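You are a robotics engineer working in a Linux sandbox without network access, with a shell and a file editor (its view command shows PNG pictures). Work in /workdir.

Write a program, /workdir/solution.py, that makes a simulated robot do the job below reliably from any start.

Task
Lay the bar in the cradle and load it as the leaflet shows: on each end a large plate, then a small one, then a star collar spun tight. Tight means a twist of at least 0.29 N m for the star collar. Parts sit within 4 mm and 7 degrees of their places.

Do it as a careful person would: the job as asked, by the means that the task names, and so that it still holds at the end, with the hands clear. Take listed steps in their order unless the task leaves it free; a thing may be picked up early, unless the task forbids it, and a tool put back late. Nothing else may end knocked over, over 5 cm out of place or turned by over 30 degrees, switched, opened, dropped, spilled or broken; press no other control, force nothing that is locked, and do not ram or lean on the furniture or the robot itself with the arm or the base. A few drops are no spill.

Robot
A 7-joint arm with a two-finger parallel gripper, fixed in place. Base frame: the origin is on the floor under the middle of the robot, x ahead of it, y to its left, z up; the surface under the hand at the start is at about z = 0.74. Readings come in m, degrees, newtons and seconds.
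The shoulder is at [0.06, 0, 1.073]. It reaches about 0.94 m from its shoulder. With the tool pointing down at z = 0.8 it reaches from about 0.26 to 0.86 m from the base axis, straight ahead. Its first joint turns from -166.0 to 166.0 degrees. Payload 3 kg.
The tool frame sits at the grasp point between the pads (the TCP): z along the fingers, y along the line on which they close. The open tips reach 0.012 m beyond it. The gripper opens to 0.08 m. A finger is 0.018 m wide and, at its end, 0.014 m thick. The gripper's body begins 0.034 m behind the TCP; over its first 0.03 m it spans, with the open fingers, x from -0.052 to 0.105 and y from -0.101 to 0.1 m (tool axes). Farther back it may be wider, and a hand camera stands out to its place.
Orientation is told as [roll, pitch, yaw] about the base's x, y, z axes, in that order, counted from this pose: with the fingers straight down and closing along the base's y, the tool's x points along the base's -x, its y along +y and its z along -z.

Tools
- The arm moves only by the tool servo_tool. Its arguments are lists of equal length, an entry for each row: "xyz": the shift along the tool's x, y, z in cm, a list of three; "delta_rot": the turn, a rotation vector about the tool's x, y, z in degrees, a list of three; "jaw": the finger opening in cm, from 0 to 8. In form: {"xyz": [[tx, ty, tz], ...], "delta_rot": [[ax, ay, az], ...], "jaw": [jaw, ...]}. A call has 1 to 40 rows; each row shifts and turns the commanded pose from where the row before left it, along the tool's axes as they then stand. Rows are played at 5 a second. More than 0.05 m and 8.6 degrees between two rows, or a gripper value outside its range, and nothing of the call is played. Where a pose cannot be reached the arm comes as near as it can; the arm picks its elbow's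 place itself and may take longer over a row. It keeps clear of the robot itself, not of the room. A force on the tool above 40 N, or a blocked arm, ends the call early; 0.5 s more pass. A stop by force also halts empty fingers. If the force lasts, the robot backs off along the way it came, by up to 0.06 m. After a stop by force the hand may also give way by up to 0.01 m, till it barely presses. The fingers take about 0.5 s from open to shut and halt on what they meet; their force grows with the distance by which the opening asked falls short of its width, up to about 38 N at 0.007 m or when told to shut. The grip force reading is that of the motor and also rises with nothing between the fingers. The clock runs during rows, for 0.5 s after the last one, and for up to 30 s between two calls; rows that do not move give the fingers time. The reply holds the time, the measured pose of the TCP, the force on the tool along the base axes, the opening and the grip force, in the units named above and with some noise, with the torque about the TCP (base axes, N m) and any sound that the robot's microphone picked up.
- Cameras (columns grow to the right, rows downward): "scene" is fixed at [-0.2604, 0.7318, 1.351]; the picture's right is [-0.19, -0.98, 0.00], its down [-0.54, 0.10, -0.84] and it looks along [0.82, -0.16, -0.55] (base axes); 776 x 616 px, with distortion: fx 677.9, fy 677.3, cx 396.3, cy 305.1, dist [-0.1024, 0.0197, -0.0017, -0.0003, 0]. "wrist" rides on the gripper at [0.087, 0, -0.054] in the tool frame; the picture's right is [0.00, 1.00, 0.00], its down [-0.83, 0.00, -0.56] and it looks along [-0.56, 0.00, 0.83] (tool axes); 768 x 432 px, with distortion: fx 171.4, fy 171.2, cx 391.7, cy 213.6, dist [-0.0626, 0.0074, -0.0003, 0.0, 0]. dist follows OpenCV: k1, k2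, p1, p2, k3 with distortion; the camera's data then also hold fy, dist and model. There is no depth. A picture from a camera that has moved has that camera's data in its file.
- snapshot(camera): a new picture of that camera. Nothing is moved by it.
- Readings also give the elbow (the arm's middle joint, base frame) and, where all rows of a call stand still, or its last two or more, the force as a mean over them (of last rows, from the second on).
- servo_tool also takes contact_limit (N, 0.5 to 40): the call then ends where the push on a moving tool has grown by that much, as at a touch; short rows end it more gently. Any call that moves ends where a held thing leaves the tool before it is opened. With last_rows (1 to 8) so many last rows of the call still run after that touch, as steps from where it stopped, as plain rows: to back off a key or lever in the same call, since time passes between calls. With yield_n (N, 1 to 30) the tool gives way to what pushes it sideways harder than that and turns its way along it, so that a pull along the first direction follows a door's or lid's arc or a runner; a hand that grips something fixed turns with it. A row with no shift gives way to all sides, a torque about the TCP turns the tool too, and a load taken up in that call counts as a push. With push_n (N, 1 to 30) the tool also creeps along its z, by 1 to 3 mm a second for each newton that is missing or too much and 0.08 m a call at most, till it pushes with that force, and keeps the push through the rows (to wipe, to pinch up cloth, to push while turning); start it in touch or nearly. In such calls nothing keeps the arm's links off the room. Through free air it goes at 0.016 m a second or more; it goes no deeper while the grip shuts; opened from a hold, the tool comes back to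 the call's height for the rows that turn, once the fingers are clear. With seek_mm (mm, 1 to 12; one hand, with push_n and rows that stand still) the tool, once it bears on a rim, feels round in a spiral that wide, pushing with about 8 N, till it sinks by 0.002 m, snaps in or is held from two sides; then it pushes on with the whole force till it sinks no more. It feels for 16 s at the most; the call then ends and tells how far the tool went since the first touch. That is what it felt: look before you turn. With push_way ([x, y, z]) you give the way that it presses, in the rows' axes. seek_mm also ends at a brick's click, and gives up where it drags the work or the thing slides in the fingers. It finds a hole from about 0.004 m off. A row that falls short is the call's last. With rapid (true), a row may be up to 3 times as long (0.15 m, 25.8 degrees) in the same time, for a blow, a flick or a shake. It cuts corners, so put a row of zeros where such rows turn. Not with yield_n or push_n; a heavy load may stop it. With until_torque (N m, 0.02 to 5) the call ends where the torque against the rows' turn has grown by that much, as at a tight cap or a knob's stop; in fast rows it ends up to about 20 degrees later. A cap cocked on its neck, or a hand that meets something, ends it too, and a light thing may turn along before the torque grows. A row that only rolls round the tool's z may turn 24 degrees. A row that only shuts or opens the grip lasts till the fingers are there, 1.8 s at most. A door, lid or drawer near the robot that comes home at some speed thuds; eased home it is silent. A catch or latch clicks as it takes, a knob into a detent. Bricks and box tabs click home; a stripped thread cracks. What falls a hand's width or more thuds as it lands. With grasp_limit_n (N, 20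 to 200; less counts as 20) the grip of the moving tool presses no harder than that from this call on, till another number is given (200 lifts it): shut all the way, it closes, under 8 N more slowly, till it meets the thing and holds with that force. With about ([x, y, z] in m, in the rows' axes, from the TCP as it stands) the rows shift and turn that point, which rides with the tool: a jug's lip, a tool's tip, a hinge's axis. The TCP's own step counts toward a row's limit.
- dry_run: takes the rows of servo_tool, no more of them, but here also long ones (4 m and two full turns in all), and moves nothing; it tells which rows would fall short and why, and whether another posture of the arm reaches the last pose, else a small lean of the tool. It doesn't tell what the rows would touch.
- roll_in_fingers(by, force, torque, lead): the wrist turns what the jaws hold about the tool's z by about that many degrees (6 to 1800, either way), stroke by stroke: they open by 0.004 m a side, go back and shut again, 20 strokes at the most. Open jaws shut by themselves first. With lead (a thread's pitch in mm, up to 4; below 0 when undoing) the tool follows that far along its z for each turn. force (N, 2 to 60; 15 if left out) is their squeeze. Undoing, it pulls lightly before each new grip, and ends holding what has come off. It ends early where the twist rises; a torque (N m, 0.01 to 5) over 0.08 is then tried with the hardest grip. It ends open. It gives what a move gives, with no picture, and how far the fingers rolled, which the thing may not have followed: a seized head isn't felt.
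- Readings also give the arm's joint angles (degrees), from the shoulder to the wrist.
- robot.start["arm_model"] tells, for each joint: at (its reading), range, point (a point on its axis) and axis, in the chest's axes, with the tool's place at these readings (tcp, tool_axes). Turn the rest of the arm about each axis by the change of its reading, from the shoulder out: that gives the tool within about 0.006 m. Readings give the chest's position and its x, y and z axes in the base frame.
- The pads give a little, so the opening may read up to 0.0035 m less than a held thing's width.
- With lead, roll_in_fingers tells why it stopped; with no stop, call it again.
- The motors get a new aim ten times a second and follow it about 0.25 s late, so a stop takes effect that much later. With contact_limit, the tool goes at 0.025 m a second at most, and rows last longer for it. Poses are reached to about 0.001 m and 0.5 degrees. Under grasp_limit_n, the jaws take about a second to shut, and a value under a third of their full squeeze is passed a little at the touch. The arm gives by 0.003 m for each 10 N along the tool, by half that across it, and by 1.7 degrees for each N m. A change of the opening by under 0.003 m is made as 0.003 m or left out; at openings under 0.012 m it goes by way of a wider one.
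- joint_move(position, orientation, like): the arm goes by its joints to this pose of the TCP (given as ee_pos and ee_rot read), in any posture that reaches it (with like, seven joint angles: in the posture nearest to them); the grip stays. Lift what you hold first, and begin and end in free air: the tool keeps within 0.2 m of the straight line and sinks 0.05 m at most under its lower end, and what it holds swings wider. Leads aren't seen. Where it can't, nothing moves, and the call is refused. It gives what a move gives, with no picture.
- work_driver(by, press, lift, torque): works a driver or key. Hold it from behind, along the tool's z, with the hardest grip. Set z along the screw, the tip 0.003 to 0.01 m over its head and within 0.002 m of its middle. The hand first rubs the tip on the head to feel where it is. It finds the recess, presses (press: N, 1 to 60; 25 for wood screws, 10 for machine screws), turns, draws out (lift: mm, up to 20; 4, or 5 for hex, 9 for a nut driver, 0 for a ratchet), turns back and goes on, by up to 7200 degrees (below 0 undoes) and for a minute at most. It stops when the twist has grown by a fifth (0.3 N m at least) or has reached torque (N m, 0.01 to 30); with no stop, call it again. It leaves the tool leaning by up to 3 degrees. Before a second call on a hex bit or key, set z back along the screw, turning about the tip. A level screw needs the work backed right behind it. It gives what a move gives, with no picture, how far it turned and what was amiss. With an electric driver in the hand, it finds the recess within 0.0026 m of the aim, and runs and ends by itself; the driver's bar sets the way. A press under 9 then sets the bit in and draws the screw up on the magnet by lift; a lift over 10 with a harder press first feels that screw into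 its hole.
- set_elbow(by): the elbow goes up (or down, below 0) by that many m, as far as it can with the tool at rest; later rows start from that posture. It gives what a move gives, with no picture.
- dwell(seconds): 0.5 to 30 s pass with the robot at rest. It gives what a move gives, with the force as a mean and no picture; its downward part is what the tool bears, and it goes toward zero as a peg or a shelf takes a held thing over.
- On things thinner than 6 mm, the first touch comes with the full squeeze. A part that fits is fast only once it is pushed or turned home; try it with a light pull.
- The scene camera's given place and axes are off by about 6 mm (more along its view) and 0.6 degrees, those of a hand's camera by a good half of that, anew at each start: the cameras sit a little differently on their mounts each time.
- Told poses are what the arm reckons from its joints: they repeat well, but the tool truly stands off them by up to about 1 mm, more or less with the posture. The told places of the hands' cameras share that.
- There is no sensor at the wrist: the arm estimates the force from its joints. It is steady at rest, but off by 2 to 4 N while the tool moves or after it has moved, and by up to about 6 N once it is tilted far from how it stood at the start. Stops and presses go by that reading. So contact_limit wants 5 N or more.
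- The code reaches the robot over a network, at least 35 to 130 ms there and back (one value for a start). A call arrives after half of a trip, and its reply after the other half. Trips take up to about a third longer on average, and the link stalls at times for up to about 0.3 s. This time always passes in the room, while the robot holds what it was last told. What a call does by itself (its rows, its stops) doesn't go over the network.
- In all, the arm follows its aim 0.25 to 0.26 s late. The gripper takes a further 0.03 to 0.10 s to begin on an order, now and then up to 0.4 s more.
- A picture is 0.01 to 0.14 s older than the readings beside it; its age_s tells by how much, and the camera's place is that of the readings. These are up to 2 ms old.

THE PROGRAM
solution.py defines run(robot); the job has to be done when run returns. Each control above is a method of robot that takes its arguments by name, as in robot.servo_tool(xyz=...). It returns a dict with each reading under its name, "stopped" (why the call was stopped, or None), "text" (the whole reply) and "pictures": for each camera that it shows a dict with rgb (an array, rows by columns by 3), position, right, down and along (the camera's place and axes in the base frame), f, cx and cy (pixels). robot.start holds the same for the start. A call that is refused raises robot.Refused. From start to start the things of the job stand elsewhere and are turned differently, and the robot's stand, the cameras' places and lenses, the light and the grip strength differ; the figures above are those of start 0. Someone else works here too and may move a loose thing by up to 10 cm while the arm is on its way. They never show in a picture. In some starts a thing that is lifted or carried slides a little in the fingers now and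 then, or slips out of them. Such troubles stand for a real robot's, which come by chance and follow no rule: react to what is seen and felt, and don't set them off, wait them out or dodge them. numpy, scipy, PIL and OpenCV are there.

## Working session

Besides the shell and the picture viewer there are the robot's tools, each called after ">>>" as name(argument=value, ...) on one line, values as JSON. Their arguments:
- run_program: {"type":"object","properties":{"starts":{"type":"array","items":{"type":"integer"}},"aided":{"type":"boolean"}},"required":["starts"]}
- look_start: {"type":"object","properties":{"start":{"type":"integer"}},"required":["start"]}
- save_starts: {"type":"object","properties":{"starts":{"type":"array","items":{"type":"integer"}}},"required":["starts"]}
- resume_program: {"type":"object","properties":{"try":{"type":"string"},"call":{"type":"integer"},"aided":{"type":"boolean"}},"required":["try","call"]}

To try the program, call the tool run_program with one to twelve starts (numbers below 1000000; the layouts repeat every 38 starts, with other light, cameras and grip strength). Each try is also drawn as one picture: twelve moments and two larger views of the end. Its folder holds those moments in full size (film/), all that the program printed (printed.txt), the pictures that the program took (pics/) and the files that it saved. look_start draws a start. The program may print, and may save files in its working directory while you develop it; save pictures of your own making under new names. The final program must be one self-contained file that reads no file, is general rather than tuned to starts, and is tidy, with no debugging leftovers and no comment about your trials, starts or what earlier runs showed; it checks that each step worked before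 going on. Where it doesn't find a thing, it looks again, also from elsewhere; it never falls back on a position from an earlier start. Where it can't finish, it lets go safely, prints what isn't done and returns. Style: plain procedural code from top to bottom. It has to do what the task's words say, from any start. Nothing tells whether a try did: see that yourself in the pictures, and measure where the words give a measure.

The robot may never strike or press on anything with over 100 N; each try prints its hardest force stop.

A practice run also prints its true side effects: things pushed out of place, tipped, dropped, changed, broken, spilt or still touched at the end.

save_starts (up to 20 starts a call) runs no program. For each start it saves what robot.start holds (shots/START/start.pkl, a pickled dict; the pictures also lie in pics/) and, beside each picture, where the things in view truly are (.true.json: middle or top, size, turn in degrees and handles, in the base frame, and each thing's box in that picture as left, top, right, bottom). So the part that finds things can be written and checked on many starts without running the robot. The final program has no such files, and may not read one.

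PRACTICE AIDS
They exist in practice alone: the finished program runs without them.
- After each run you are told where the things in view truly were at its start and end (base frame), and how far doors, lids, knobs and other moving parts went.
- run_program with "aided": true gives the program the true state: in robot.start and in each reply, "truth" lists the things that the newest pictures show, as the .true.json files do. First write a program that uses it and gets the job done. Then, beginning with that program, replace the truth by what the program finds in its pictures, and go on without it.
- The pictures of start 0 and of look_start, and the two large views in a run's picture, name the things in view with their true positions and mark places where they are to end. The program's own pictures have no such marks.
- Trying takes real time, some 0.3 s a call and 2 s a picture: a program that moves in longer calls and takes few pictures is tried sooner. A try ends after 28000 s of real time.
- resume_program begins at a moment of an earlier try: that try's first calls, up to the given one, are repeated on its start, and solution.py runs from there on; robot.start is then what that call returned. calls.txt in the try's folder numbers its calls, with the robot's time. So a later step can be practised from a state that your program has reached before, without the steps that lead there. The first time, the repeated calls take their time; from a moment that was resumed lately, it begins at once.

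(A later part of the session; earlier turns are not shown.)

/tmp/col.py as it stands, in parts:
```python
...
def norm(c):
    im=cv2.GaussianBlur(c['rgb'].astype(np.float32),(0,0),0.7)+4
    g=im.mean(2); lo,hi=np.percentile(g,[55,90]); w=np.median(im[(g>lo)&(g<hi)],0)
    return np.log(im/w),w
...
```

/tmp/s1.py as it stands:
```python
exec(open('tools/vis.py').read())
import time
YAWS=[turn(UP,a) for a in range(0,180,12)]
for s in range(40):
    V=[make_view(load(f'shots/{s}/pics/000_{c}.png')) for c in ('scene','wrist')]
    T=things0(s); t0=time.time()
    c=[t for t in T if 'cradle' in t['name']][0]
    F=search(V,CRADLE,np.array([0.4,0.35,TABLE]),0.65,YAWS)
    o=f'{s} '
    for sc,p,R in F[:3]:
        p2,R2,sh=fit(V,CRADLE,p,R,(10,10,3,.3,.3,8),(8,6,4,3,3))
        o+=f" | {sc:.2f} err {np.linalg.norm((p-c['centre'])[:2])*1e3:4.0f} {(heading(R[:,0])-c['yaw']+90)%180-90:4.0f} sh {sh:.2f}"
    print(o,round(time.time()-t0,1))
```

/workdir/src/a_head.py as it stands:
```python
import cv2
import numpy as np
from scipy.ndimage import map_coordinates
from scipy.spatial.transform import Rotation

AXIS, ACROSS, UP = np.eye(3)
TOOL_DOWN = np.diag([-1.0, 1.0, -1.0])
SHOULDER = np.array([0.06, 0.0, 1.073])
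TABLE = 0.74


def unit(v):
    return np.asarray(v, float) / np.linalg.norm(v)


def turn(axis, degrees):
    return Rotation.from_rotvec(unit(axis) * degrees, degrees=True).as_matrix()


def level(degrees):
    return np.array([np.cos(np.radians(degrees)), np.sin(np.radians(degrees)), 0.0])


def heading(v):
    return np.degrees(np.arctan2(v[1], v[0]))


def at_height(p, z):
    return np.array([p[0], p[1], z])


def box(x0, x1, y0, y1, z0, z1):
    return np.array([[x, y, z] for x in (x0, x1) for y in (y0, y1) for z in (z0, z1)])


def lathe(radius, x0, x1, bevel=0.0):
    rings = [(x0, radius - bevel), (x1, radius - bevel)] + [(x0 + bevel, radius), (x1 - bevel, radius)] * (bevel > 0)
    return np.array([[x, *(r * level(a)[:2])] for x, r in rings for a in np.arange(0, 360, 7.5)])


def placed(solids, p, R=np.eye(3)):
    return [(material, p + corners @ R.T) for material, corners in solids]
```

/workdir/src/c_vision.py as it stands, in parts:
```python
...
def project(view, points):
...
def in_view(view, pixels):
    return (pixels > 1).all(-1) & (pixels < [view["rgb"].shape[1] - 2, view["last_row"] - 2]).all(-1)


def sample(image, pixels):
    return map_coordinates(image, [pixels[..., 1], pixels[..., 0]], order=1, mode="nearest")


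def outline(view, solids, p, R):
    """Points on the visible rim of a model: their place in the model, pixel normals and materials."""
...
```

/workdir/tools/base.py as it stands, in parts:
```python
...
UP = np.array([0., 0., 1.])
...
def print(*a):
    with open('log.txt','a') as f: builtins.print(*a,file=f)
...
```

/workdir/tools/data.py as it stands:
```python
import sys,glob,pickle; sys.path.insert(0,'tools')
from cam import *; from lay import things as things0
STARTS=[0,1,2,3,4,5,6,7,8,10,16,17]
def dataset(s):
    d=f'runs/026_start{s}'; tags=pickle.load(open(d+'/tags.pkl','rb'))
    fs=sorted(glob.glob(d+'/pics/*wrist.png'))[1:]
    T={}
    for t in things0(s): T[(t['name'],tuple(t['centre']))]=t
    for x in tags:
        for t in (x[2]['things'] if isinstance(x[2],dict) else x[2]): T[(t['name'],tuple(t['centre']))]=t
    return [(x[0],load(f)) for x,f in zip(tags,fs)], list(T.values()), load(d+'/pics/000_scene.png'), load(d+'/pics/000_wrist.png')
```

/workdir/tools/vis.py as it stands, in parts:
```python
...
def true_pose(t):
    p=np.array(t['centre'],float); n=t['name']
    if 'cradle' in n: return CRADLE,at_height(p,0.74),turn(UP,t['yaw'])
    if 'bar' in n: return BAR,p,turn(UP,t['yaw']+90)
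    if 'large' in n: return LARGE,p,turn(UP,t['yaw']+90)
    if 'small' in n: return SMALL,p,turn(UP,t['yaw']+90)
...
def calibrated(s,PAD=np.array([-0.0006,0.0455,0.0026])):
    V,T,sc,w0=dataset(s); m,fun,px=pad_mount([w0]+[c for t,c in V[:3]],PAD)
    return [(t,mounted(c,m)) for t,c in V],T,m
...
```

```bash
cd /workdir && cat > src/d_search.py <<'E'


def contrast(view, solids, spots, R):
    """For each spot: the sum over the model's rim of its colour just inside less just outside, and the count."""
    middle = spots.mean(0)
    margin = max(2.0, 0.005 * view["picture"]["f"] / np.linalg.norm(middle - view["eye"]))
    total, count = np.zeros(len(spots)), 0
    for material, local, normals in outline(view, solids, middle, R):
        if material in view["maps"]:
            pixels = project(view, spots[:, None] + local[::3] @ R.T)
            inside, outside = (sample(view["maps"][material], pixels + s * margin * normals[::3]) for s in SIDES)
            total, count = total + (inside - outside).sum(1), count + pixels.shape[1]
    return total, count


def search(views, solids, centre, radius, attitudes, count=3):
    """The likeliest poses of a model about a centre and at its height, by colour alone, best first."""
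    steps = np.arange(-radius, radius, 0.006)
    grid = centre + np.stack(np.meshgrid(steps, steps, [0.0]), -1)[:, :, 0]
    pixels = [project(view, grid) for view in views]
    seen = np.array([in_view(view, px) for view, px in zip(views, pixels)])
    colour = np.array([sample(view["maps"][solids[0][0]], px) for view, px in zip(views, pixels)])
    rough = cv2.GaussianBlur((colour * seen).sum(0) / np.maximum(seen.sum(0), 2), (0, 0), 3)
    rough[np.linalg.norm((grid - SHOULDER)[..., :2], axis=-1) > 0.93] = 0
    size = np.ptp(solids[0][1], axis=0).max()
    found = []
    for _ in range(count):
        distance = np.linalg.norm(grid - grid.reshape(-1, 3)[rough.argmax()], axis=-1)
        spots, scores = grid[distance < 0.5 * size], []
        rough[distance < 0.6 * size] = 0
        for R in attitudes:
            totals, counts = zip(*(contrast(view, solids, spots, R) for view in views))
            scores.append(sum(totals) / max(sum(counts), 15))
        k, n = np.unravel_index(np.argmax(scores), np.shape(scores))
        found.append((scores[k][n], spots[n], attitudes[k]))
    return sorted(found, key=lambda f: -f[0])
E
python /tmp/s1.py
```

```text
0  | 0.68 err    6    0 sh 0.64 | 0.24 err  156   72 sh 0.10 | 0.21 err  198   12 sh 0.14 0.7
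1  | 0.66 err    1    0 sh 0.73 | 0.20 err  214   12 sh 0.13 | 0.18 err  180    0 sh 0.12 0.7
2  | 0.31 err   11    1 sh 0.58 | 0.17 err  153   13 sh 0.11 | 0.17 err  131  -11 sh 0.12 0.7
3  | 0.91 err    6   -2 sh 0.80 | 0.24 err  168   82 sh 0.14 | 0.20 err  248   10 sh 0.16 0.8
4  | 0.83 err    7    0 sh 0.85 | 0.28 err  142   48 sh 0.14 | 0.25 err  205  -60 sh 0.19 0.6
5  | 0.63 err   20   -2 sh 0.66 | 0.24 err  172  -62 sh 0.22 | 0.23 err  120   22 sh 0.14 0.6
6  | 0.38 err   12    5 sh 0.32 | 0.20 err  159   53 sh 0.16 | 0.19 err  127   89 sh 0.14 0.7
7  | 0.74 err    7    3 sh 0.56 | 0.34 err  245  -81 sh 0.34 | 0.22 err  116   39 sh 0.13 0.6
8  | 0.67 err    9   -5 sh 0.74 | 0.24 err  214   43 sh 0.19 | 0.21 err  141   79 sh 0.20 0.6
9  | 0.60 err    8   -2 sh 0.71 | 0.22 err  177   34 sh 0.18 | 0.18 err  360   22 sh 0.10 0.6
10  | 0.64 err   11   -3 sh 0.62 | 0.62 err   11   -3 sh 0.62 | 0.40 err  231   57 sh 0.41 0.6
11  | 0.68 err   18   -1 sh 0.74 | 0.27 err  240  -85 sh 0.27 | 0.25 err   95  -85 sh 0.20 0.6
12  | 0.75 err   14   -1 sh 0.75 | 0.29 err  187  -37 sh 0.11 | 0.27 err  152   59 sh 0.20 0.6
13  | 0.82 err   14    0 sh 0.73 | 0.36 err  168  -84 sh 0.28 | 0.28 err   49    0 sh 0.29 0.6
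14  | 0.73 err   12    0 sh 0.66 | 0.34 err  226    0 sh 0.28 | 0.26 err  211  -12 sh 0.18 0.7
15  | 0.63 err   16   -3 sh 0.67 | 0.25 err  196   45 sh 0.12 | 0.23 err  178   33 sh 0.13 0.7
16  | 0.57 err    9   -1 sh 0.65 | 0.33 err  227  -73 sh 0.29 | 0.24 err  117  -85 sh 0.17 1.0
17  | 0.62 err   12    0 sh 0.56 | 0.23 err  179  -12 sh 0.20 | 0.23 err   93    0 sh 0.23 0.9
18  | 0.60 err    8    4 sh 0.69 | 0.59 err    8    4 sh 0.69 | 0.58 err    8    4 sh 0.69 1.0
19  | 0.47 err   23   -7 sh 0.45 | 0.21 err  178   53 sh 0.17 | 0.17 err  299   89 sh 0.13 1.0
20  | 0.57 err   13   -1 sh 0.56 | 0.39 err  209   71 sh 0.35 | 0.29 err   22   -1 sh 0.27 0.8
21  | 0.60 err   23   -3 sh 0.56 | 0.20 err  133   -3 sh 0.18 | 0.18 err  187  -87 sh 0.10 1.0
22  | 0.76 err    3   -1 sh 0.68 | 0.27 err  160  -73 sh 0.16 | 0.21 err  233   59 sh 0.11 1.0
23  | 0.73 err    4    4 sh 0.78 | 0.23 err  279   88 sh 0.14 | 0.21 err  277  -32 sh 0.13 1.0
24  | 0.72 err   18    3 sh 0.72 | 0.28 err  256  -33 sh 0.22 | 0.22 err  196   63 sh 0.13 1.0
25  | 0.45 err   21   -6 sh 0.54 | 0.31 err  309  -18 sh 0.31 | 0.26 err   10    6 sh 0.54 0.9
26  | 0.54 err    9    1 sh 0.60 | 0.22 err  263  -71 sh 0.10 | 0.21 err  123   37 sh 0.13 1.0
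27  | 0.55 err   17   -3 sh 0.53 | 0.27 err  244  -87 sh 0.16 | 0.23 err  172   21 sh 0.12 1.0
28  | 0.64 err    4   -1 sh 0.65 | 0.35 err   23  -85 sh 0.41 | 0.27 err  104   83 sh 0.20 1.0
29  | 0.58 err   23   -3 sh 0.49 | 0.29 err  118   21 sh 0.15 | 0.22 err  294  -15 sh 0.16 1.2
30  | 0.45 err    4    5 sh 0.72 | 0.26 err   51   77 sh 0.24 | 0.24 err  208  -31 sh 0.19 1.0
31  | 0.49 err   24    6 sh 0.55 | 0.26 err   45   18 sh 0.47 | 0.25 err  119   -6 sh 0.12 0.9
32  | 0.57 err   10    6 sh 0.63 | 0.22 err  123   -6 sh 0.15 | 0.21 err  237  -78 sh 0.09 0.9
33  | 0.54 err   14   -1 sh 0.56 | 0.25 err  269   59 sh 0.19 | 0.22 err  191  -25 sh 0.14 1.0
34  | 0.57 err    3    4 sh 0.64 | 0.25 err  225   64 sh 0.12 | 0.22 err  251   64 sh 0.14 1.1
35  | 0.76 err   18   -1 sh 0.82 | 0.32 err   47   11 sh 0.80 | 0.27 err  162  -73 sh 0.19 0.9
36  | 0.91 err    4    2 sh 0.96 | 0.22 err  268  -22 sh 0.09 | 0.20 err  380   62 sh 0.15 1.0
37  | 0.52 err   14   -3 sh 0.90 | 0.20 err  179  -75 sh 0.16 | 0.20 err  126  -15 sh 0.16 1.1
38  | 0.70 err    9    0 sh 0.69 | 0.28 err   78   72 sh 0.21 | 0.26 err  201   60 sh 0.16 1.1
39  | 0.54 err   27    0 sh 0.54 | 0.52 err   27    0 sh 0.54 | 0.19 err  220  -48 sh 0.16 1.3
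```

```bash
cd /workdir && cat > /tmp/s2.py <<'E'
exec(open('tools/vis.py').read())
import time
YAWS=[turn(UP,a) for a in range(0,180,12)]
for s in STARTS:
    V,T,m=calibrated(s); print(s,[t for t,v in V])
    W=[v for t,v in V[:3]]
    c=np.array([t for t in T if 'cradle' in t['name']][0]['centre'])
    for name,model,z,n in (('cradle',CRADLE,TABLE,3),('bar',BAR,0.762,3),('large',LARGE,0.794,4),('small',SMALL,0.784,4)):
        t0=time.time(); F=search(W,model,at_height(c,z),0.5,YAWS,n); o=f'   {name}'
        for sc,p,R in F:
            p2,R2,sh=fit(W,model,p,R,(6,6,1,.3,.3,8),(5,4,3,2,2))
            t=min([t for t in T if name in t['name']],key=lambda t:np.linalg.norm((t['centre']-p)[:2])); _,pt,Rt=true_pose(t)
            o+=f" | {sc:.2f} err {np.linalg.norm((p-pt)[:2])*1e3:3.0f} {(heading(R[:,0])-heading(Rt[:,0])+90)%180-90:3.0f} > {np.linalg.norm((p2-pt)[:2])*1e3:4.1f} {(heading(R2[:,0])-heading(Rt[:,0])+90)%180-90:4.1f} sh {sh:.2f}"
        print(o,round(time.time()-t0,1))
E
python /tmp/s2.py
```

```text
0 ['survey', 'survey', 'survey', 'cradle', 'cradle', 'cradle', 'bar', 'large', 'collar', 'large', 'collar']
   cradle | 0.59 err   8   0 >  6.8  0.2 sh 0.70 | 0.23 err 172 -48 > 172.7 -49.7 sh 0.17 | 0.21 err 191 -24 > 193.7 -27.5 sh 0.16 1.5
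   bar | 0.71 err   9  -1 >  7.0  0.0 sh 0.56 | 0.20 err 525  59 > 525.3 58.5 sh 0.15 | 0.18 err 320 -85 > 321.4 -81.3 sh 0.24 0.8
   large | 0.49 err   7  10 >  7.8  7.6 sh 0.40 | 0.48 err  12 -11 >  7.1 -0.7 sh 0.47 | 0.48 err  12 -11 >  7.1 -0.7 sh 0.47 | 0.45 err   7  10 >  7.8  7.6 sh 0.40 0.3
   small | 0.72 err   9  10 >  9.5  2.7 sh 0.74 | 0.71 err   9  10 >  9.5  2.7 sh 0.74 | 0.49 err   9   1 >  7.2 -0.8 sh 0.60 | 0.48 err   9   1 >  7.2 -0.8 sh 0.60 0.2
1 ['survey', 'survey', 'survey', 'cradle', 'cradle', 'cradle', 'bar', 'large', 'large', 'collar']
   cradle | 0.61 err   6   0 >  2.8 -0.4 sh 0.90 | 0.20 err 151 -48 > 150.1 -43.8 sh 0.11 | 0.16 err 165  12 > 164.0 12.4 sh 0.09 1.4
   bar | 0.63 err   3  -4 >  1.2  0.2 sh 0.75 | 0.33 err 457 -40 > 458.3 -39.7 sh 0.25 | 0.21 err 561  56 > 560.5 57.3 sh 0.14 0.7
   large | 0.58 err   5   9 >  2.3  0.9 sh 0.77 | 0.45 err   5  -4 >  1.9 -0.6 sh 0.75 | 0.40 err  17   9 >  3.7  0.9 sh 0.72 | 0.29 err  25  56 > 23.0 54.9 sh 0.28 0.4
   small | 0.58 err   0  -4 >  1.3 -1.7 sh 0.58 | 0.49 err   4  -3 >  1.7 -0.2 sh 0.57 | 0.40 err   7   9 >  1.8  7.0 sh 0.44 | 0.36 err   6  -4 >  1.6 -1.7 sh 0.59 0.3
2 ['survey', 'survey', 'survey', 'cradle', 'cradle', 'cradle', 'bar', 'large', 'collar', 'large', 'collar']
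   cradle | 0.60 err   4   1 >  4.2 -0.7 sh 0.82 | 0.25 err  22 -11 >  2.8 -1.2 sh 0.78 | 0.23 err 167   1 > 165.0  0.8 sh 0.16 1.4
   bar | 0.41 err 385   6 > 385.8  3.5 sh 0.30 | 0.24 err 440 -66 > 438.9 -63.3 sh 0.26 | 0.17 err 640  54 > 640.9 54.9 sh 0.09 0.7
   large | 0.70 err  13 -14 >  8.7 -3.6 sh 0.65 | 0.67 err  13 -14 >  8.7 -3.6 sh 0.65 | 0.58 err   7  -7 >  5.0 -1.7 sh 0.64 | 0.58 err   4 -14 >  7.2 -3.5 sh 0.67 0.3
   small | 0.68 err   4   6 >  4.4 -0.5 sh 0.71 | 0.43 err  11  -6 >  5.0 -2.0 sh 0.65 | 0.38 err  17  -6 >  5.7 -0.6 sh 0.56 | 0.20 err  60 -50 > 59.6 -50.7 sh 0.14 0.3
3 ['survey', 'survey', 'survey', 'cradle', 'cradle', 'cradle', 'bar', 'large', 'collar', 'large', 'collar']
   cradle | 0.78 err   4  -2 >  3.8  0.1 sh 0.81 | 0.21 err 186 -86 > 187.1 -85.5 sh 0.19 | 0.16 err 240 -38 > 241.1 -36.2 sh 0.15 1.5
   bar | 0.70 err   6  -5 >  3.7 -0.1 sh 0.77 | 0.37 err 408  19 > 409.4 16.6 sh 0.24 | 0.30 err 615 -65 > 614.2 -63.3 sh 0.19 0.8
   large | 0.66 err   4  -1 >  4.5 -0.7 sh 0.89 | 0.57 err   8  -1 >  5.2 -0.6 sh 0.87 | 0.54 err   1   4 >  3.0 -0.9 sh 0.59 | 0.53 err   1   4 >  3.0 -0.9 sh 0.59 0.3
   small | 0.76 err   7  -1 >  4.6 -1.5 sh 0.81 | 0.60 err   7   4 >  6.5  2.7 sh 0.49 | 0.57 err  11 -13 >  6.7 -2.5 sh 0.84 | 0.50 err   2   4 >  3.5  1.1 sh 0.54 0.3
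4 ['survey', 'survey', 'survey', 'cradle', 'cradle', 'cradle', 'bar', 'large', 'large', 'collar']
   cradle | 0.72 err   4   0 >  3.8 -0.2 sh 0.81 | 0.24 err 201 -36 > 201.4 -37.1 sh 0.19 | 0.20 err 152 -60 > 151.5 -60.1 sh 0.15 1.4
   bar | 0.74 err   4   4 >  0.8  2.2 sh 0.58 | 0.21 err 315 -80 > 315.7 -76.6 sh 0.24 | 0.21 err 409 -44 > 409.0 -46.7 sh 0.13 0.8
   large | 0.58 err   6 -10 >  2.6 -1.4 sh 0.80 | 0.58 err  14 -10 >  4.8 -1.3 sh 0.76 | 0.55 err  11   8 > 11.8  6.0 sh 0.48 | 0.47 err  11   8 > 11.8  6.0 sh 0.48 0.3
   small | 0.52 err   8  -9 >  4.5 -4.2 sh 0.47 | 0.51 err  26 -69 > 24.9 -65.4 sh 0.34 | 0.44 err   3   9 >  1.3  2.2 sh 0.51 | 0.43 err   3   9 >  1.3  2.2 sh 0.51 0.2
5 ['survey', 'survey', 'survey', 'cradle', 'cradle', 'cradle', 'bar', 'large', 'large', 'collar']
   cradle | 0.62 err   3  -2 >  2.1 -0.5 sh 0.76 | 0.22 err 151 -38 > 150.5 -37.8 sh 0.16 | 0.22 err 158 -50 > 160.4 -47.9 sh 0.18 1.6
   bar | 0.79 err   4  -3 >  1.0 -0.9 sh 0.71 | 0.22 err 531  57 > 530.9 60.1 sh 0.09 | 0.19 err 295 -51 > 295.1 -48.6 sh 0.15 0.9
   large | 0.62 err   4   4 >  1.6  1.1 sh 0.69 | 0.56 err   8   4 >  3.0  1.3 sh 0.68 | 0.48 err   6  -6 >  3.8 -1.7 sh 0.63 | 0.31 err  17  42 > 17.7 40.0 sh 0.26 0.4
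   small | 0.56 err   5  -6 >  3.2 -2.5 sh 0.58 | 0.49 err   1  16 >  2.5 13.9 sh 0.45 | 0.48 err   1  16 >  2.5 13.9 sh 0.45 | 0.22 err   6  -6 >  2.8 -2.0 sh 0.59 0.3
6 ['survey', 'survey', 'survey', 'cradle', 'cradle', 'cradle', 'bar', 'large', 'large', 'collar']
   cradle | 0.51 err   4   5 >  1.7  0.4 sh 0.82 | 0.20 err 162 -19 > 160.9 -18.4 sh 0.12 | 0.17 err 205  -7 > 204.6 -5.9 sh 0.08 1.7
   bar | 0.47 err 377  -2 > 376.6 -2.8 sh 0.30 | 0.35 err 442 -26 > 445.0 -24.1 sh 0.21 | 0.27 err 536  58 > 536.3 58.5 sh 0.13 0.7
   large | 0.61 err   5  -7 >  2.3 -0.8 sh 0.70 | 0.60 err   5  -7 >  2.3 -0.8 sh 0.70 | 0.57 err   2   9 >  1.1  1.9 sh 0.72 | 0.54 err   2   9 >  1.1  1.9 sh 0.72 0.3
   small | 0.74 err   5  -7 >  1.4 -1.4 sh 0.80 | 0.46 err   4  22 >  6.1 20.3 sh 0.32 | 0.37 err   9  -7 >  1.9 -1.6 sh 0.78 | 0.34 err  16  -7 >  1.2 -1.6 sh 0.73 0.3
7 ['survey', 'survey', 'survey', 'cradle', 'cradle', 'cradle', 'bar', 'large', 'large', 'collar']
   cradle | 0.52 err   4  -9 >  1.7 -0.3 sh 0.79 | 0.33 err  22  -9 >  4.1 -0.4 sh 0.74 | 0.20 err 265 -69 > 264.2 -69.7 sh 0.20 1.5
   bar | 0.51 err 398   6 > 399.3  9.9 sh 0.44 | 0.28 err 387 -66 > 387.6 -64.1 sh 0.33 | 0.20 err 496 -30 > 495.3 -31.2 sh 0.15 0.9
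   large | 0.68 err   3   3 >  1.5  1.4 sh 0.81 | 0.67 err   3   3 >  1.5  1.4 sh 0.81 | 0.67 err   3   3 >  1.5  1.4 sh 0.81 | 0.63 err   4  -2 >  2.3 -1.3 sh 0.76 0.3
   small | 0.77 err   2  -2 >  2.2 -0.5 sh 0.78 | 0.51 err   8  10 >  3.2  1.9 sh 0.76 | 0.35 err   4  15 >  4.1 14.8 sh 0.34 | 0.35 err   4  27 >  6.2 25.1 sh 0.27 0.3
8 ['survey', 'survey', 'survey', 'cradle', 'cradle', 'cradle', 'bar', 'large', 'large', 'collar']
   cradle | 0.59 err   3  -5 >  4.3 -0.9 sh 0.77 | 0.19 err 202  -5 > 203.3 -4.2 sh 0.15 | 0.19 err 166  31 > 167.3 30.8 sh 0.16 1.5
   bar | 0.80 err   7   3 >  4.0 -0.5 sh 0.76 | 0.23 err 440  75 > 441.8 75.2 sh 0.08 | 0.21 err 364 -81 > 362.8 -80.9 sh 0.28 0.7
   large | 0.68 err   5  -3 >  3.1 -5.3 sh 0.61 | 0.59 err   9   3 >  7.8  1.3 sh 0.73 | 0.58 err   9   3 >  7.8  1.3 sh 0.73 | 0.58 err  10   9 >  7.7  4.1 sh 0.59 0.3
   small | 0.62 err   8  15 >  8.8 12.8 sh 0.59 | 0.56 err   8   3 >  8.8  3.2 sh 0.64 | 0.35 err   7  -3 >  4.4 -1.9 sh 0.30 | 0.23 err  30  39 > 30.3 38.9 sh 0.09 0.2
10 ['survey', 'survey', 'survey', 'cradle', 'cradle', 'cradle', 'bar', 'large', 'large', 'collar']
   cradle | 0.71 err   8  -3 >  2.4 -0.1 sh 0.89 | 0.68 err   8  -3 >  2.4 -0.1 sh 0.89 | 0.26 err 222 -87 > 223.3 -88.9 sh 0.14 1.3
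   bar | 0.22 err 321 -66 > 319.8 -67.9 sh 0.25 | 0.22 err 223 -54 > 224.7 -50.3 sh 0.21 | 0.20 err 476 -30 > 474.3 -26.4 sh 0.13 0.6
   large | 0.64 err   4   2 >  2.4 -0.3 sh 0.77 | 0.58 err   5   2 >  2.5 -0.5 sh 0.76 | 0.50 err  14  22 > 11.7 19.3 sh 0.38 | 0.48 err  14  22 > 11.7 19.3 sh 0.38 0.3
   small | 0.75 err   6   2 >  1.7 -0.7 sh 0.81 | 0.69 err   2   2 >  2.0 -0.6 sh 0.83 | 0.40 err   6  22 >  6.9 21.2 sh 0.40 | 0.39 err   6  22 >  6.9 21.2 sh 0.40 0.2
16 ['survey', 'survey', 'survey', 'cradle', 'cradle', 'cradle', 'bar', 'large', 'large', 'collar']
   cradle | 0.71 err   4  -1 >  6.1  0.2 sh 0.82 | 0.23 err 200  -1 > 199.5 -0.9 sh 0.16 | 0.19 err 232 -49 > 231.7 -48.1 sh 0.12 1.3
   bar | 0.47 err 402  15 > 405.0 16.1 sh 0.31 | 0.23 err 523  75 > 523.8 76.4 sh 0.13 | 0.20 err 386 -81 > 384.9 -78.9 sh 0.24 0.7
   large | 0.65 err   4  -3 >  4.0 -0.9 sh 0.65 | 0.58 err   7  12 >  5.6  3.7 sh 0.53 | 0.57 err   7  12 >  5.6  3.7 sh 0.53 | 0.29 err  14 -15 >  4.2 -1.4 sh 0.65 0.3
   small | 0.66 err   4  -3 >  3.8  0.2 sh 0.60 | 0.60 err   1  12 >  4.9  6.4 sh 0.55 | 0.58 err   5   0 >  5.9  2.2 sh 0.61 | 0.38 err   9  -3 >  4.0  0.2 sh 0.60 0.3
17 ['survey', 'survey', 'survey', 'cradle', 'cradle', 'cradle', 'bar', 'large', 'large', 'collar']
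   cradle | 0.71 err   3   0 >  2.1  1.1 sh 0.80 | 0.23 err 176  60 > 175.6 58.2 sh 0.15 | 0.21 err 184   0 > 184.4 -4.0 sh 0.20 1.4
   bar | 0.72 err   0   5 >  1.4  0.3 sh 0.80 | 0.19 err 517  65 > 517.5 67.7 sh 0.12 | 0.17 err 365 -79 > 365.6 -78.3 sh 0.19 0.7
   large | 0.75 err   5   9 >  2.1  2.8 sh 0.71 | 0.70 err   5   9 >  2.1  2.8 sh 0.71 | 0.55 err   6 -10 >  1.3 -1.3 sh 0.73 | 0.55 err   1 -10 >  1.2 -1.2 sh 0.76 0.3
   small | 0.72 err   1   2 >  1.7 -0.8 sh 0.83 | 0.63 err   5 -10 >  2.0 -2.8 sh 0.78 | 0.40 err  20 -10 > 11.6 -6.8 sh 0.32 | 0.29 err   8  21 >  7.2 20.8 sh 0.23 0.3
```

```bash
cd /workdir && python - <<'E'
s=open('/workdir/src/d_search.py').read()
s=s[:s.index('def search')]+'''def search(views, solids, centre, radius, attitudes, count=4):
    """The likeliest poses of a model about a centre and at its height, by colour alone, best first."""
    size = np.ptp(solids[0][1], axis=0).max()
    steps = np.arange(-radius - size, radius + size, 0.006)
    grid = centre + np.stack(np.meshgrid(steps, steps, [0.0]), -1)[:, :, 0]
    pixels = [project(view, grid) for view in views]
    seen = np.array([in_view(view, px) for view, px in zip(views, pixels)])
    colour = np.array([sample(view["maps"][solids[0][0]], px) for view, px in zip(views, pixels)])
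    agreed = ((colour * seen).sum(0) / np.maximum(seen.sum(0), min(2, len(views)))) ** 2
    rough = cv2.GaussianBlur(agreed, (0, 0), 2.5) - cv2.GaussianBlur(agreed, (0, 0), size / 0.012)
    rough[(np.linalg.norm(grid - centre, axis=-1) > radius) | (reach(grid) > 0.93)] = -1
    found = []
    for _ in range(count):
        distance = np.linalg.norm(grid - grid.reshape(-1, 3)[rough.argmax()], axis=-1)
        spots, scores = grid[distance < 0.5 * size], []
        for R in attitudes:
            totals, counts = zip(*(contrast(view, solids, spots, R) for view in views))
            scores.append(sum(totals) / max(sum(counts), 15))
        k, n = np.unravel_index(np.argmax(scores), np.shape(scores))
        rough[(distance < 0.4 * size) | (np.linalg.norm(grid - spots[n], axis=-1) < 0.7 * size)] = -1
        found.append((scores[k][n], spots[n], attitudes[k]))
    found.sort(key=lambda f: -f[0])
    return [f for i, f in enumerate(found) if all(np.linalg.norm(f[1] - g[1]) > 0.7 * size for g in found[:i])]
'''
open('/workdir/src/d_search.py','w').write(s)
s=open('/workdir/src/a_head.py').read()
s=s.replace('def at_height','''def reach(p):
    return np.linalg.norm((p - SHOULDER)[..., :2], axis=-1)


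def at_height''')
open('/workdir/src/a_head.py','w').write(s)
E
sed -i "s/at_height(c,z),0.5,YAWS,n/at_height(c,z),0.35 if name=='bar' else 0.5,YAWS,4/" /tmp/s2.py; python /tmp/s2.py | cut -c1-150 | grep -v survey; python /tmp/s1.py | cut -c1-66 | paste - -
```

```text
   cradle | 0.52 err  13   0 >  7.0  0.3 sh 0.70 | 0.21 err 188 -24 > 191.2 -26.0 sh 0.14 | 0.09 err 307 -24 > 306.3 -23.6 sh 0.01 1.7
   bar | 0.66 err   9  -1 >  6.8  0.1 sh 0.56 | 0.21 err 206 -13 > 205.8 -13.6 sh 0.18 | 0.18 err 227 -61 > 227.4 -60.6 sh 0.14 | 0.17 err 309 -61 > 3
   large | 0.45 err   8   1 >  6.8 -0.2 sh 0.48 | 0.41 err   8  10 >  7.0  7.9 sh 0.36 0.3
   small | 0.71 err  11  10 > 10.0  2.8 sh 0.72 | 0.54 err   4   1 >  7.1 -0.7 sh 0.61 0.2
   cradle | 0.66 err   0   0 >  2.7 -0.5 sh 0.91 | 0.21 err 154 -48 > 154.2 -47.7 sh 0.17 | 0.17 err 167  12 > 166.3 13.3 sh 0.09 | 0.13 err 223  24 >
   bar | 0.65 err   2  -4 >  1.3  0.3 sh 0.75 | 0.49 err 379  -4 > 379.7 -7.2 sh 0.35 | 0.24 err 444 -76 > 445.4 -75.9 sh 0.20 | 0.22 err 228  20 > 22
   large | 0.63 err   2  -4 >  2.0 -0.6 sh 0.76 | 0.61 err   4   9 >  2.1  0.9 sh 0.74 0.3
   small | 0.61 err   1  -4 >  1.2 -1.8 sh 0.59 | 0.49 err   4  -3 >  1.7 -0.0 sh 0.58 0.2
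   cradle | 0.58 err   6   1 >  4.3 -0.7 sh 0.81 | 0.22 err 154   1 > 152.1  2.2 sh 0.11 | 0.22 err 234 -83 > 235.3 -82.0 sh 0.10 | 0.15 err 260 -71 >
   bar | 0.52 err   4  -6 >  4.6 -3.6 sh 0.49 | 0.42 err 388   6 > 386.8  1.8 sh 0.30 | 0.22 err 365 -66 > 365.1 -66.9 sh 0.27 1.1
   large | 0.64 err   9 -14 >  7.8 -3.5 sh 0.66 | 0.55 err   2   5 >  4.8 -1.1 sh 0.64 0.3
   small | 0.70 err   6   6 >  4.5 -0.5 sh 0.71 | 0.33 err  10  10 >  9.1  9.1 sh 0.33 | 0.21 err  48 -62 > 47.0 -64.8 sh 0.18 0.2
   cradle | 0.69 err   6  -2 >  3.9  0.1 sh 0.81 | 0.21 err 188 -86 > 188.9 -85.0 sh 0.17 | 0.19 err 327  70 > 326.6 69.3 sh 0.05 | 0.15 err 268  58 >
   bar | 0.73 err   2  -5 >  3.6 -0.1 sh 0.77 | 0.36 err 408   7 > 408.8  9.1 sh 0.29 | 0.27 err 451   7 > 451.6  7.7 sh 0.26 | 0.14 err 192 -77 > 192
   large | 0.65 err   8  -1 >  5.1 -0.7 sh 0.87 | 0.47 err   3   4 >  2.6 -0.7 sh 0.58 0.3
   small | 0.73 err   7  -1 >  5.4 -1.6 sh 0.84 | 0.63 err   8   4 >  6.7  2.8 sh 0.49 0.2
   cradle | 0.78 err   0   0 >  3.0 -0.1 sh 0.81 | 0.27 err 202 -36 > 201.3 -37.1 sh 0.21 | 0.22 err 154 -24 > 155.3 -21.3 sh 0.18 | 0.16 err 189  36 
   bar | 0.83 err   2   4 >  0.3  0.0 sh 0.77 | 0.24 err 202  88 > 201.3 87.8 sh 0.13 | 0.21 err 438  64 > 437.3 69.8 sh 0.16 | 0.19 err 302  88 > 304
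   large | 0.59 err   9   2 >  3.6 -1.1 sh 0.80 | 0.57 err   5   8 >  3.8  6.1 sh 0.57 0.3
   small | 0.45 err   3  -9 >  2.8 -4.6 sh 0.51 | 0.44 err   3   9 >  1.1  2.3 sh 0.52 0.2
   cradle | 0.68 err   0  -2 >  2.1 -0.5 sh 0.76 | 0.23 err 167 -50 > 165.7 -47.3 sh 0.24 | 0.11 err 325 -38 > 325.6 -37.1 sh 0.03 | 0.05 err 525 -26 
   bar | 0.77 err   6  -3 >  1.4 -0.7 sh 0.70 | 0.29 err 291  21 > 294.0 21.8 sh 0.18 | 0.20 err 523  57 > 521.9 55.0 sh 0.08 | 0.18 err 299 -39 > 299
   large | 0.64 err   5   4 >  2.3  1.1 sh 0.66 | 0.61 err   3  -6 >  3.4 -1.7 sh 0.66 0.2
   small | 0.54 err   1   6 >  2.9 -0.3 sh 0.58 | 0.50 err   1  16 >  2.6 14.4 sh 0.45 0.2
   cradle | 0.53 err   6   5 >  1.7  0.3 sh 0.83 | 0.21 err 164 -19 > 162.3 -18.9 sh 0.12 | 0.19 err 188 -67 > 187.9 -65.8 sh 0.10 | 0.14 err 236  29 
   bar | 0.76 err   2  -2 >  0.9  0.1 sh 0.73 | 0.49 err 377  -2 > 376.6 -3.0 sh 0.29 | 0.24 err 400 -86 > 401.5 -84.1 sh 0.21 | 0.12 err 200  46 > 20
   large | 0.57 err   2   9 >  1.4  1.9 sh 0.72 | 0.54 err   5  -7 >  2.3 -0.8 sh 0.70 0.2
   small | 0.69 err   4  -7 >  1.6 -1.5 sh 0.77 | 0.46 err   6  22 >  6.5 20.9 sh 0.31 0.2
   cradle | 0.60 err   0   3 >  1.1 -0.2 sh 0.80 | 0.22 err 268 -69 > 264.7 -69.4 sh 0.22 | 0.10 err 145  27 > 144.4 26.4 sh 0.07 1.9
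   bar | 0.52 err 396   6 > 392.5  5.2 sh 0.38 | 0.51 err   4   6 >  0.8  0.4 sh 0.69 | 0.28 err 382 -66 > 382.7 -65.6 sh 0.31 1.0
   large | 0.67 err   4  15 >  1.9  4.0 sh 0.76 | 0.66 err   4  -2 >  2.3 -1.1 sh 0.75 0.3
   small | 0.74 err   3  -2 >  2.0 -0.2 sh 0.76 | 0.34 err   5  15 >  4.7 14.4 sh 0.30 0.2
   cradle | 0.65 err   8  -5 >  4.7 -0.8 sh 0.76 | 0.20 err 205 -77 > 203.1 -79.5 sh 0.18 | 0.19 err 174 -41 > 175.4 -42.7 sh 0.17 | 0.12 err 273  79 
   bar | 0.81 err   5   3 >  3.3 -0.7 sh 0.78 | 0.45 err 381   3 > 379.3  5.5 sh 0.32 | 0.22 err 334 -57 > 333.5 -53.8 sh 0.12 | 0.21 err 473  51 > 47
   large | 0.61 err   1  -3 >  2.8 -5.4 sh 0.61 | 0.58 err   1  15 >  3.6  5.3 sh 0.56 0.3
   small | 0.56 err   9  15 >  9.0 13.1 sh 0.59 | 0.34 err   9  -3 >  4.5 -1.9 sh 0.30 0.2
   cradle | 0.77 err   6  -3 >  2.2 -0.1 sh 0.87 | 0.26 err 223 -87 > 225.2 -88.4 sh 0.18 | 0.11 err 267  21 > 268.4 20.6 sh 0.09 1.8
   bar | 0.61 err   3  -6 >  1.7  0.3 sh 0.77 | 0.26 err 219  -6 > 218.0 -4.9 sh 0.29 | 0.25 err 143  -6 > 142.3 -2.3 sh 0.32 | 0.20 err 226 -54 > 227
   large | 0.65 err   3   2 >  2.5 -0.5 sh 0.77 | 0.62 err   4  10 >  2.4  0.5 sh 0.68 0.3
   small | 0.76 err   1   2 >  1.9 -0.7 sh 0.82 | 0.38 err   6  10 >  3.9  7.5 sh 0.45 0.2
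   cradle | 0.74 err   6  -1 >  6.2  0.2 sh 0.82 | 0.24 err 203  -1 > 202.0 -2.9 sh 0.16 | 0.19 err 234 -49 > 235.2 -49.4 sh 0.11 | 0.14 err 199 -37 >
   bar | 0.60 err   3   3 >  4.6 -0.1 sh 0.61 | 0.50 err 398  15 > 394.9 11.4 sh 0.35 | 0.20 err 372 -57 > 375.6 -53.1 sh 0.29 | 0.10 err 138   3 > 13
   large | 0.56 err   0   9 >  3.8 -0.2 sh 0.65 | 0.55 err   8   0 >  6.2  0.2 sh 0.69 0.2
   small | 0.71 err   4  -3 >  3.8  0.1 sh 0.59 | 0.56 err   6   0 >  5.6  2.1 sh 0.65 0.2
   cradle | 0.67 err   0   0 >  2.1  1.1 sh 0.80 | 0.24 err 127  24 > 127.0 23.9 sh 0.17 | 0.22 err 180   0 > 181.6 -0.5 sh 0.21 | 0.10 err 256 -12 > 
   bar | 0.73 err   4   5 >  1.5  0.3 sh 0.81 | 0.25 err 217  -7 > 218.9 -6.1 sh 0.30 | 0.18 err 299 -55 > 298.9 -56.6 sh 0.17 | 0.15 err 163  -7 > 16
   large | 0.69 err   2   9 >  1.4  2.7 sh 0.73 | 0.55 err   5   2 >  1.4 -0.6 sh 0.79 0.2
   small | 0.71 err   3   2 >  1.6 -0.8 sh 0.83 | 0.29 err   8  21 >  7.5 20.8 sh 0.30 0.1
0  | 0.68 err    9    0 sh 0.64 | 0.22 err  144  -48 sh 0.18 | 0.2	1  | 0.66 err    4    0 sh 0.73 | 0.19 err  165  -48 sh 0.10 | 0.0
2  | 0.33 err   10    1 sh 0.40 | 0.19 err  170  -83 sh 0.14 | 0.1	3  | 0.80 err    6   -2 sh 0.79 | 0.25 err  170   82 sh 0.15 | 0.2
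4  | 0.81 err    5    0 sh 0.85 | 0.30 err  203  -60 sh 0.19 | 0.2	5  | 0.72 err   21   -2 sh 0.66 | 0.24 err  173  -62 sh 0.23 | 0.2
6  | 0.42 err   30    5 sh 0.36 | 0.19 err  161   53 sh 0.16 | 0.1	7  | 0.75 err    6    3 sh 0.55 | 0.35 err  246  -81 sh 0.34 | 0.2
8  | 0.67 err    8   -5 sh 0.74 | 0.22 err  160  -65 sh 0.16 | 0.2	9  | 0.67 err    5   -2 sh 0.71 | 0.22 err  288  -38 sh 0.14 | 0.2
10  | 0.63 err   10   -3 sh 0.62 | 0.40 err  233   57 sh 0.41 | 0.	11  | 0.71 err   16   -1 sh 0.74 | 0.27 err  237   83 sh 0.27 | 0.
12  | 0.88 err   11   -1 sh 0.75 | 0.28 err  146   47 sh 0.18 | 0.	13  | 0.74 err   13    0 sh 0.73 | 0.37 err  165  -84 sh 0.28 | 0.
14  | 0.77 err    9    0 sh 0.66 | 0.32 err  228    0 sh 0.28 | 0.	15  | 0.61 err   18   -3 sh 0.67 | 0.23 err  199   45 sh 0.13 | 0.
16  | 0.68 err    5   -1 sh 0.65 | 0.37 err  229  -73 sh 0.30 | 0.	17  | 0.61 err   10    0 sh 0.56 | 0.24 err  175  -12 sh 0.20 | 0.
18  | 0.54 err    5    4 sh 0.69 | 0.24 err  135  -80 sh 0.15 | 0.	19  | 0.44 err   27    5 sh 0.46 | 0.20 err  174   53 sh 0.16 | 0.
20  | 0.52 err   13   -1 sh 0.57 | 0.40 err  216   59 sh 0.32 | 0.	21  | 0.51 err   22   -3 sh 0.57 | 0.21 err  181   45 sh 0.13 | 0.
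22  | 0.73 err    8   -1 sh 0.68 | 0.28 err  116  -61 sh 0.20 | 0.	23  | 0.74 err    2    4 sh 0.76 | 0.25 err  205   88 sh 0.13 | 0.
24  | 0.72 err   19    3 sh 0.71 | 0.29 err  171  -21 sh 0.15 | 0.	25  | 0.48 err   20   -6 sh 0.52 | 0.32 err  311  -18 sh 0.30 | 0.
26  | 0.58 err   12    1 sh 0.61 | 0.22 err  153   85 sh 0.13 | 0.	27  | 0.49 err   13   -3 sh 0.52 | 0.24 err  246  -87 sh 0.16 | 0.
28  | 0.74 err    4   -1 sh 0.65 | 0.26 err  226  -73 sh 0.27 | 0.	29  | 0.61 err   15   -3 sh 0.54 | 0.30 err  116   21 sh 0.18 | 0.
30  | 0.56 err    5    5 sh 0.72 | 0.24 err  203  -31 sh 0.22 | 0.	31  | 0.54 err   19   -6 sh 0.54 | 0.24 err  164   54 sh 0.17 | 0.
32  | 0.58 err   10    6 sh 0.63 | 0.22 err  188  -54 sh 0.20 | 0.	33  | 0.55 err   12   -1 sh 0.56 | 0.26 err  271   59 sh 0.20 0.7
34  | 0.52 err    6    4 sh 0.64 | 0.23 err  219   64 sh 0.12 0.8	35  | 0.69 err   16   -1 sh 0.84 | 0.35 err  167   47 sh 0.21 | 0.
36  | 0.82 err    9    2 sh 0.96 | 0.24 err  251   38 sh 0.14 | 0.	37  | 0.57 err   11   -3 sh 0.90 | 0.22 err  151  -51 sh 0.17 | 0.
38  | 0.63 err   15    0 sh 0.69 | 0.25 err  203   60 sh 0.16 | 0.	39  | 0.55 err   28    0 sh 0.55 | 0.21 err  196  -24 sh 0.12 | 0.
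```

```bash
cd /workdir && for r in 024 025 027 028 029; do echo "== $r"; sed -n '/^def rel/,$p' runs/${r}_start37/solution.py | tail -n +4 | head -40; done 2>/dev/null | head -150; ls runs/025_start37
```

```text
== 024
def run(robot):
    init(robot,0.066)
    c=np.array([0.417,0.5585,0.825]); e=-45; u=hdir(e); v=np.cross(UP,u); Rv=down(135)
    p0=pose()[0]; goy(p0+[0,0,0.05],-45)
    note(robot.joint_move(position=list(c+u*0.12+[0,0,0.15]),orientation=[0,0,135],like=[50,40,0,70,0,60,-80]),'jm'); S['cmd']=(c+u*0.12+[0,0,0.15],down(135)); print(S['r']['joint angles'])
    def rep(tag,r):
        p,R=pose(); d=p-c
        F=np.array(r.get('mean force',r['force']))
        print('   ##',tag,'tq %.2f'%(np.array(r['wrist_torque'])@u),'Fz %.1f Fax %.1f Flat %.1f'%(F[2],F@u,F@np.cross(UP,u)),'ax %.1f lat %.1f z %.1f'%(d@u*1e3,d@np.cross(UP,u)*1e3,d[2]*1e3),'w',r['width'],r['grip_force'],'bar',find('bar',c)[1]['foot_top_z'],'col',find('collar',c+u*.1)[1]['foot_top_z'],'sm',find('small',c+u*.1)[1]['foot_top_z'],'lg',find('large',c+u*.1)[1]['foot_top_z'])
    def test(tag,P,Rd,z0,n=9):
        path([(P+u*0.01+UP*0.06,Rd),(P+u*0.01+UP*0.03,Rd)],jaw=0.08)
        r=path([(P+UP*0.02,Rd),(P+UP*z0,Rd)],step=0.005,hold=2)
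        r=jaw(0,4); snap(); rep(tag+' shut',r)
        for k in range(1,n):
            r=path([(P+UP*(z0-0.002*k)+v*0.0005*k,Rd)],hold=2); snap(); rep('push%d'%(2*k),r)
            if r['force'][2]>27: break
        r=path([(pose()[0],Rd)],hold=2)
        r=jaw(0.08,3)
        path([(P+u*0.01+UP*0.06,Rd)])
    test('collar',c+u*0.0985,rot(v,20)@Rv,0.007)
    test('small',c+u*0.087,rot(v,30)@Rv,0.009)
    test('diff',c+u*0.0935-v*0.0055,rot(UP,-9)@rot(v,20)@Rv,0.003)
    test('diff',c+u*0.0935-v*0.0055,rot(UP,-9)@rot(v,20)@Rv,0.003)
== 025
def run(robot):
    init(robot,0.066)
    c=np.array([0.417,0.5585,0.825]); e=-45; u=hdir(e); v=np.cross(UP,u); Rv=down(135)
    p0=pose()[0]; goy(p0+[0,0,0.05],-45)
    note(robot.joint_move(position=list(c+u*0.12+[0,0,0.15]),orientation=[0,0,135],like=[50,40,0,70,0,60,-80]),'jm'); S['cmd']=(c+u*0.12+[0,0,0.15],down(135)); print(S['r']['joint angles'])
    def rep(tag,r):
        p,R=pose(); d=p-c
        F=np.array(r.get('mean force',r['force']))
        print('   ##',tag,'tq %.2f'%(np.array(r['wrist_torque'])@u),'Fz %.1f Fax %.1f Flat %.1f'%(F[2],F@u,F@np.cross(UP,u)),'ax %.1f lat %.1f z %.1f'%(d@u*1e3,d@np.cross(UP,u)*1e3,d[2]*1e3),'w',r['width'],r['grip_force'],'bar',find('bar',c)[1]['foot_top_z'],'col',find('collar',c+u*.1)[1]['foot_top_z'],'sm',find('small',c+u*.1)[1]['foot_top_z'],'lg',find('large',c+u*.1)[1]['foot_top_z'])
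    goy(c+v*0.015+UP*0.1,135,jaw=0.07); goy(c+v*0.015,135,hold=2); snap()
    for w in (0.062,0.058,0.055,0.052,0.049,0.046):
        r=jaw(w,3); rep('w%.3f'%w,r)
        if abs(S['r']['force'][0])>16: break
    jaw(0.07); goy(c+v*0.015+UP*0.1,135); snap(); show('cradle')
    def test(tag,th,z0,n=12):
        Q=rot(-u,th); Rd=Q@rot(UP,-9)@rot(v,20)@Rv
        def P(z,x=0): return c+u*(0.0935+x)+Q@(-v*0.0055+UP*z)
        path([(P(0.06,0.01),Rd),(P(0.03,0.01),Rd)],jaw=0.078)
        r=path([(P(0.02),Rd),(P(z0),Rd)],step=0.005,hold=2); snap(); rep(tag+' at',r)
        r=jaw(0,4); snap(); rep(tag+' shut',r)
        for k in range(1,n):
            r=path([(P(z0-0.002*k)-v*0.0006*k,Rd)],hold=2); snap(); rep('push%d'%(2*k),r)
            if r['force'][2]>27 or (pose()[0]-c)@(Q@UP)<-0.004: break
        r=path([(pose()[0],Rd)],hold=2)
        r=jaw(0.078,3)
        path([(P(0.06,0.01),Rd)]); snap(); rep('up',r)
    test('diff',-12,0.008)
    test('diff',0,0.008)
    test('diff',0,0.008)
    test('diff',10,0.008)
== 027
NAME='large'; DEPTH=0.017
def run(robot):
    init(robot,0.0); snap()
    c=find('bar',pose()[0])[0]; p0,R=pose(); name=NAME
    t=find('cradle',c)[1]; u=hdir(t['yaw']); u*=np.sign(u@(p0-c)); v=np.cross(UP,u)
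    rel(name,c,u)
    for dv,dz in ((0,0),(1.5,0),(-1.5,0),(0,1.5),(0,-1.5),(3,0),(-3,0),(0,3),(0,-3),(4.5,0),(0,-4.5)):
        q=p0+(v*dv+UP*dz)*1e-3
        go(q,hold=2); F0=np.array(S['r']['force'])
        r=go(q-u*DEPTH,step=0.002,hold=2); F=np.array(r['force'])-F0; d=(pose()[0]-q)*1e3
        print('##',dv,dz,'Fax %.1f Flat %.1f Fz %.1f'%(F@u,F@v,F[2]),'ax %.1f lat %.1f z %.1f'%(d@u,d@v,d[2]),r['width']); snap(); rel(name,c,u)
        go(q,step=0.004); snap(); rel(name,c,u); rel('bar',c,u)
== 028
NAME='large'; DEPTH=0.017
def run(robot):
    init(robot,0.0); snap()
    c=find('bar',pose()[0])[0]; p0,R=pose(); name=NAME
    t=find('cradle',c)[1]; u=hdir(t['yaw']); u*=np.sign(u@(p0-c)); v=np.cross(UP,u)
    rel(name,c,u)
    for dv,dz in ((0,0),(1.5,0),(-1.5,0),(0,1.5),(0,-1.5),(3,0),(-3,0),(0,3),(0,-3),(4.5,0),(0,-4.5)):
        q=p0+(v*dv+UP*dz)*1e-3
        go(q,hold=2); F0=np.array(S['r']['force'])
        r=go(q-u*DEPTH,step=0.002,hold=2); F=np.array(r['force'])-F0; d=(pose()[0]-q)*1e3
        print('##',dv,dz,'Fax %.1f Flat %.1f Fz %.1f'%(F@u,F@v,F[2]),'ax %.1f lat %.1f z %.1f'%(d@u,d@v,d[2]),r['width']); snap(); rel(name,c,u)
        go(q,step=0.004); snap(); rel(name,c,u); rel('bar',c,u)
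== 029
NAME='collar'; DEPTH=0.02
def run(robot):
    init(robot,0.0); snap()
    c=find('bar',pose()[0])[0]; p0,R=pose(); name=NAME
    t=find('cradle',c)[1]; u=hdir(t['yaw']); u*=np.sign(u@(p0-c)); v=np.cross(UP,u)
    rel(name,c,u)
    for dv,dz in ((0,0),(1.5,0),(-1.5,0),(0,1.5),(0,-1.5),(3,0),(-3,0),(0,3),(0,-3),(4.5,0),(0,-4.5)):
        q=p0+(v*dv+UP*dz)*1e-3
        go(q,hold=2); F0=np.array(S['r']['force'])
        r=go(q-u*DEPTH,step=0.002,hold=2); F=np.array(r['force'])-F0; d=(pose()[0]-q)*1e3
        print('##',dv,dz,'Fax %.1f Flat %.1f Fz %.1f'%(F@u,F@v,F[2]),'ax %.1f lat %.1f z %.1f'%(d@u,d@v,d[2]),r['width']); snap(); rel(name,c,u)
        go(q,step=0.004); snap(); rel(name,c,u); rel('bar',c,u)
calls.txt
film
film.png
log.txt
pics
printed.txt
solution.py
```

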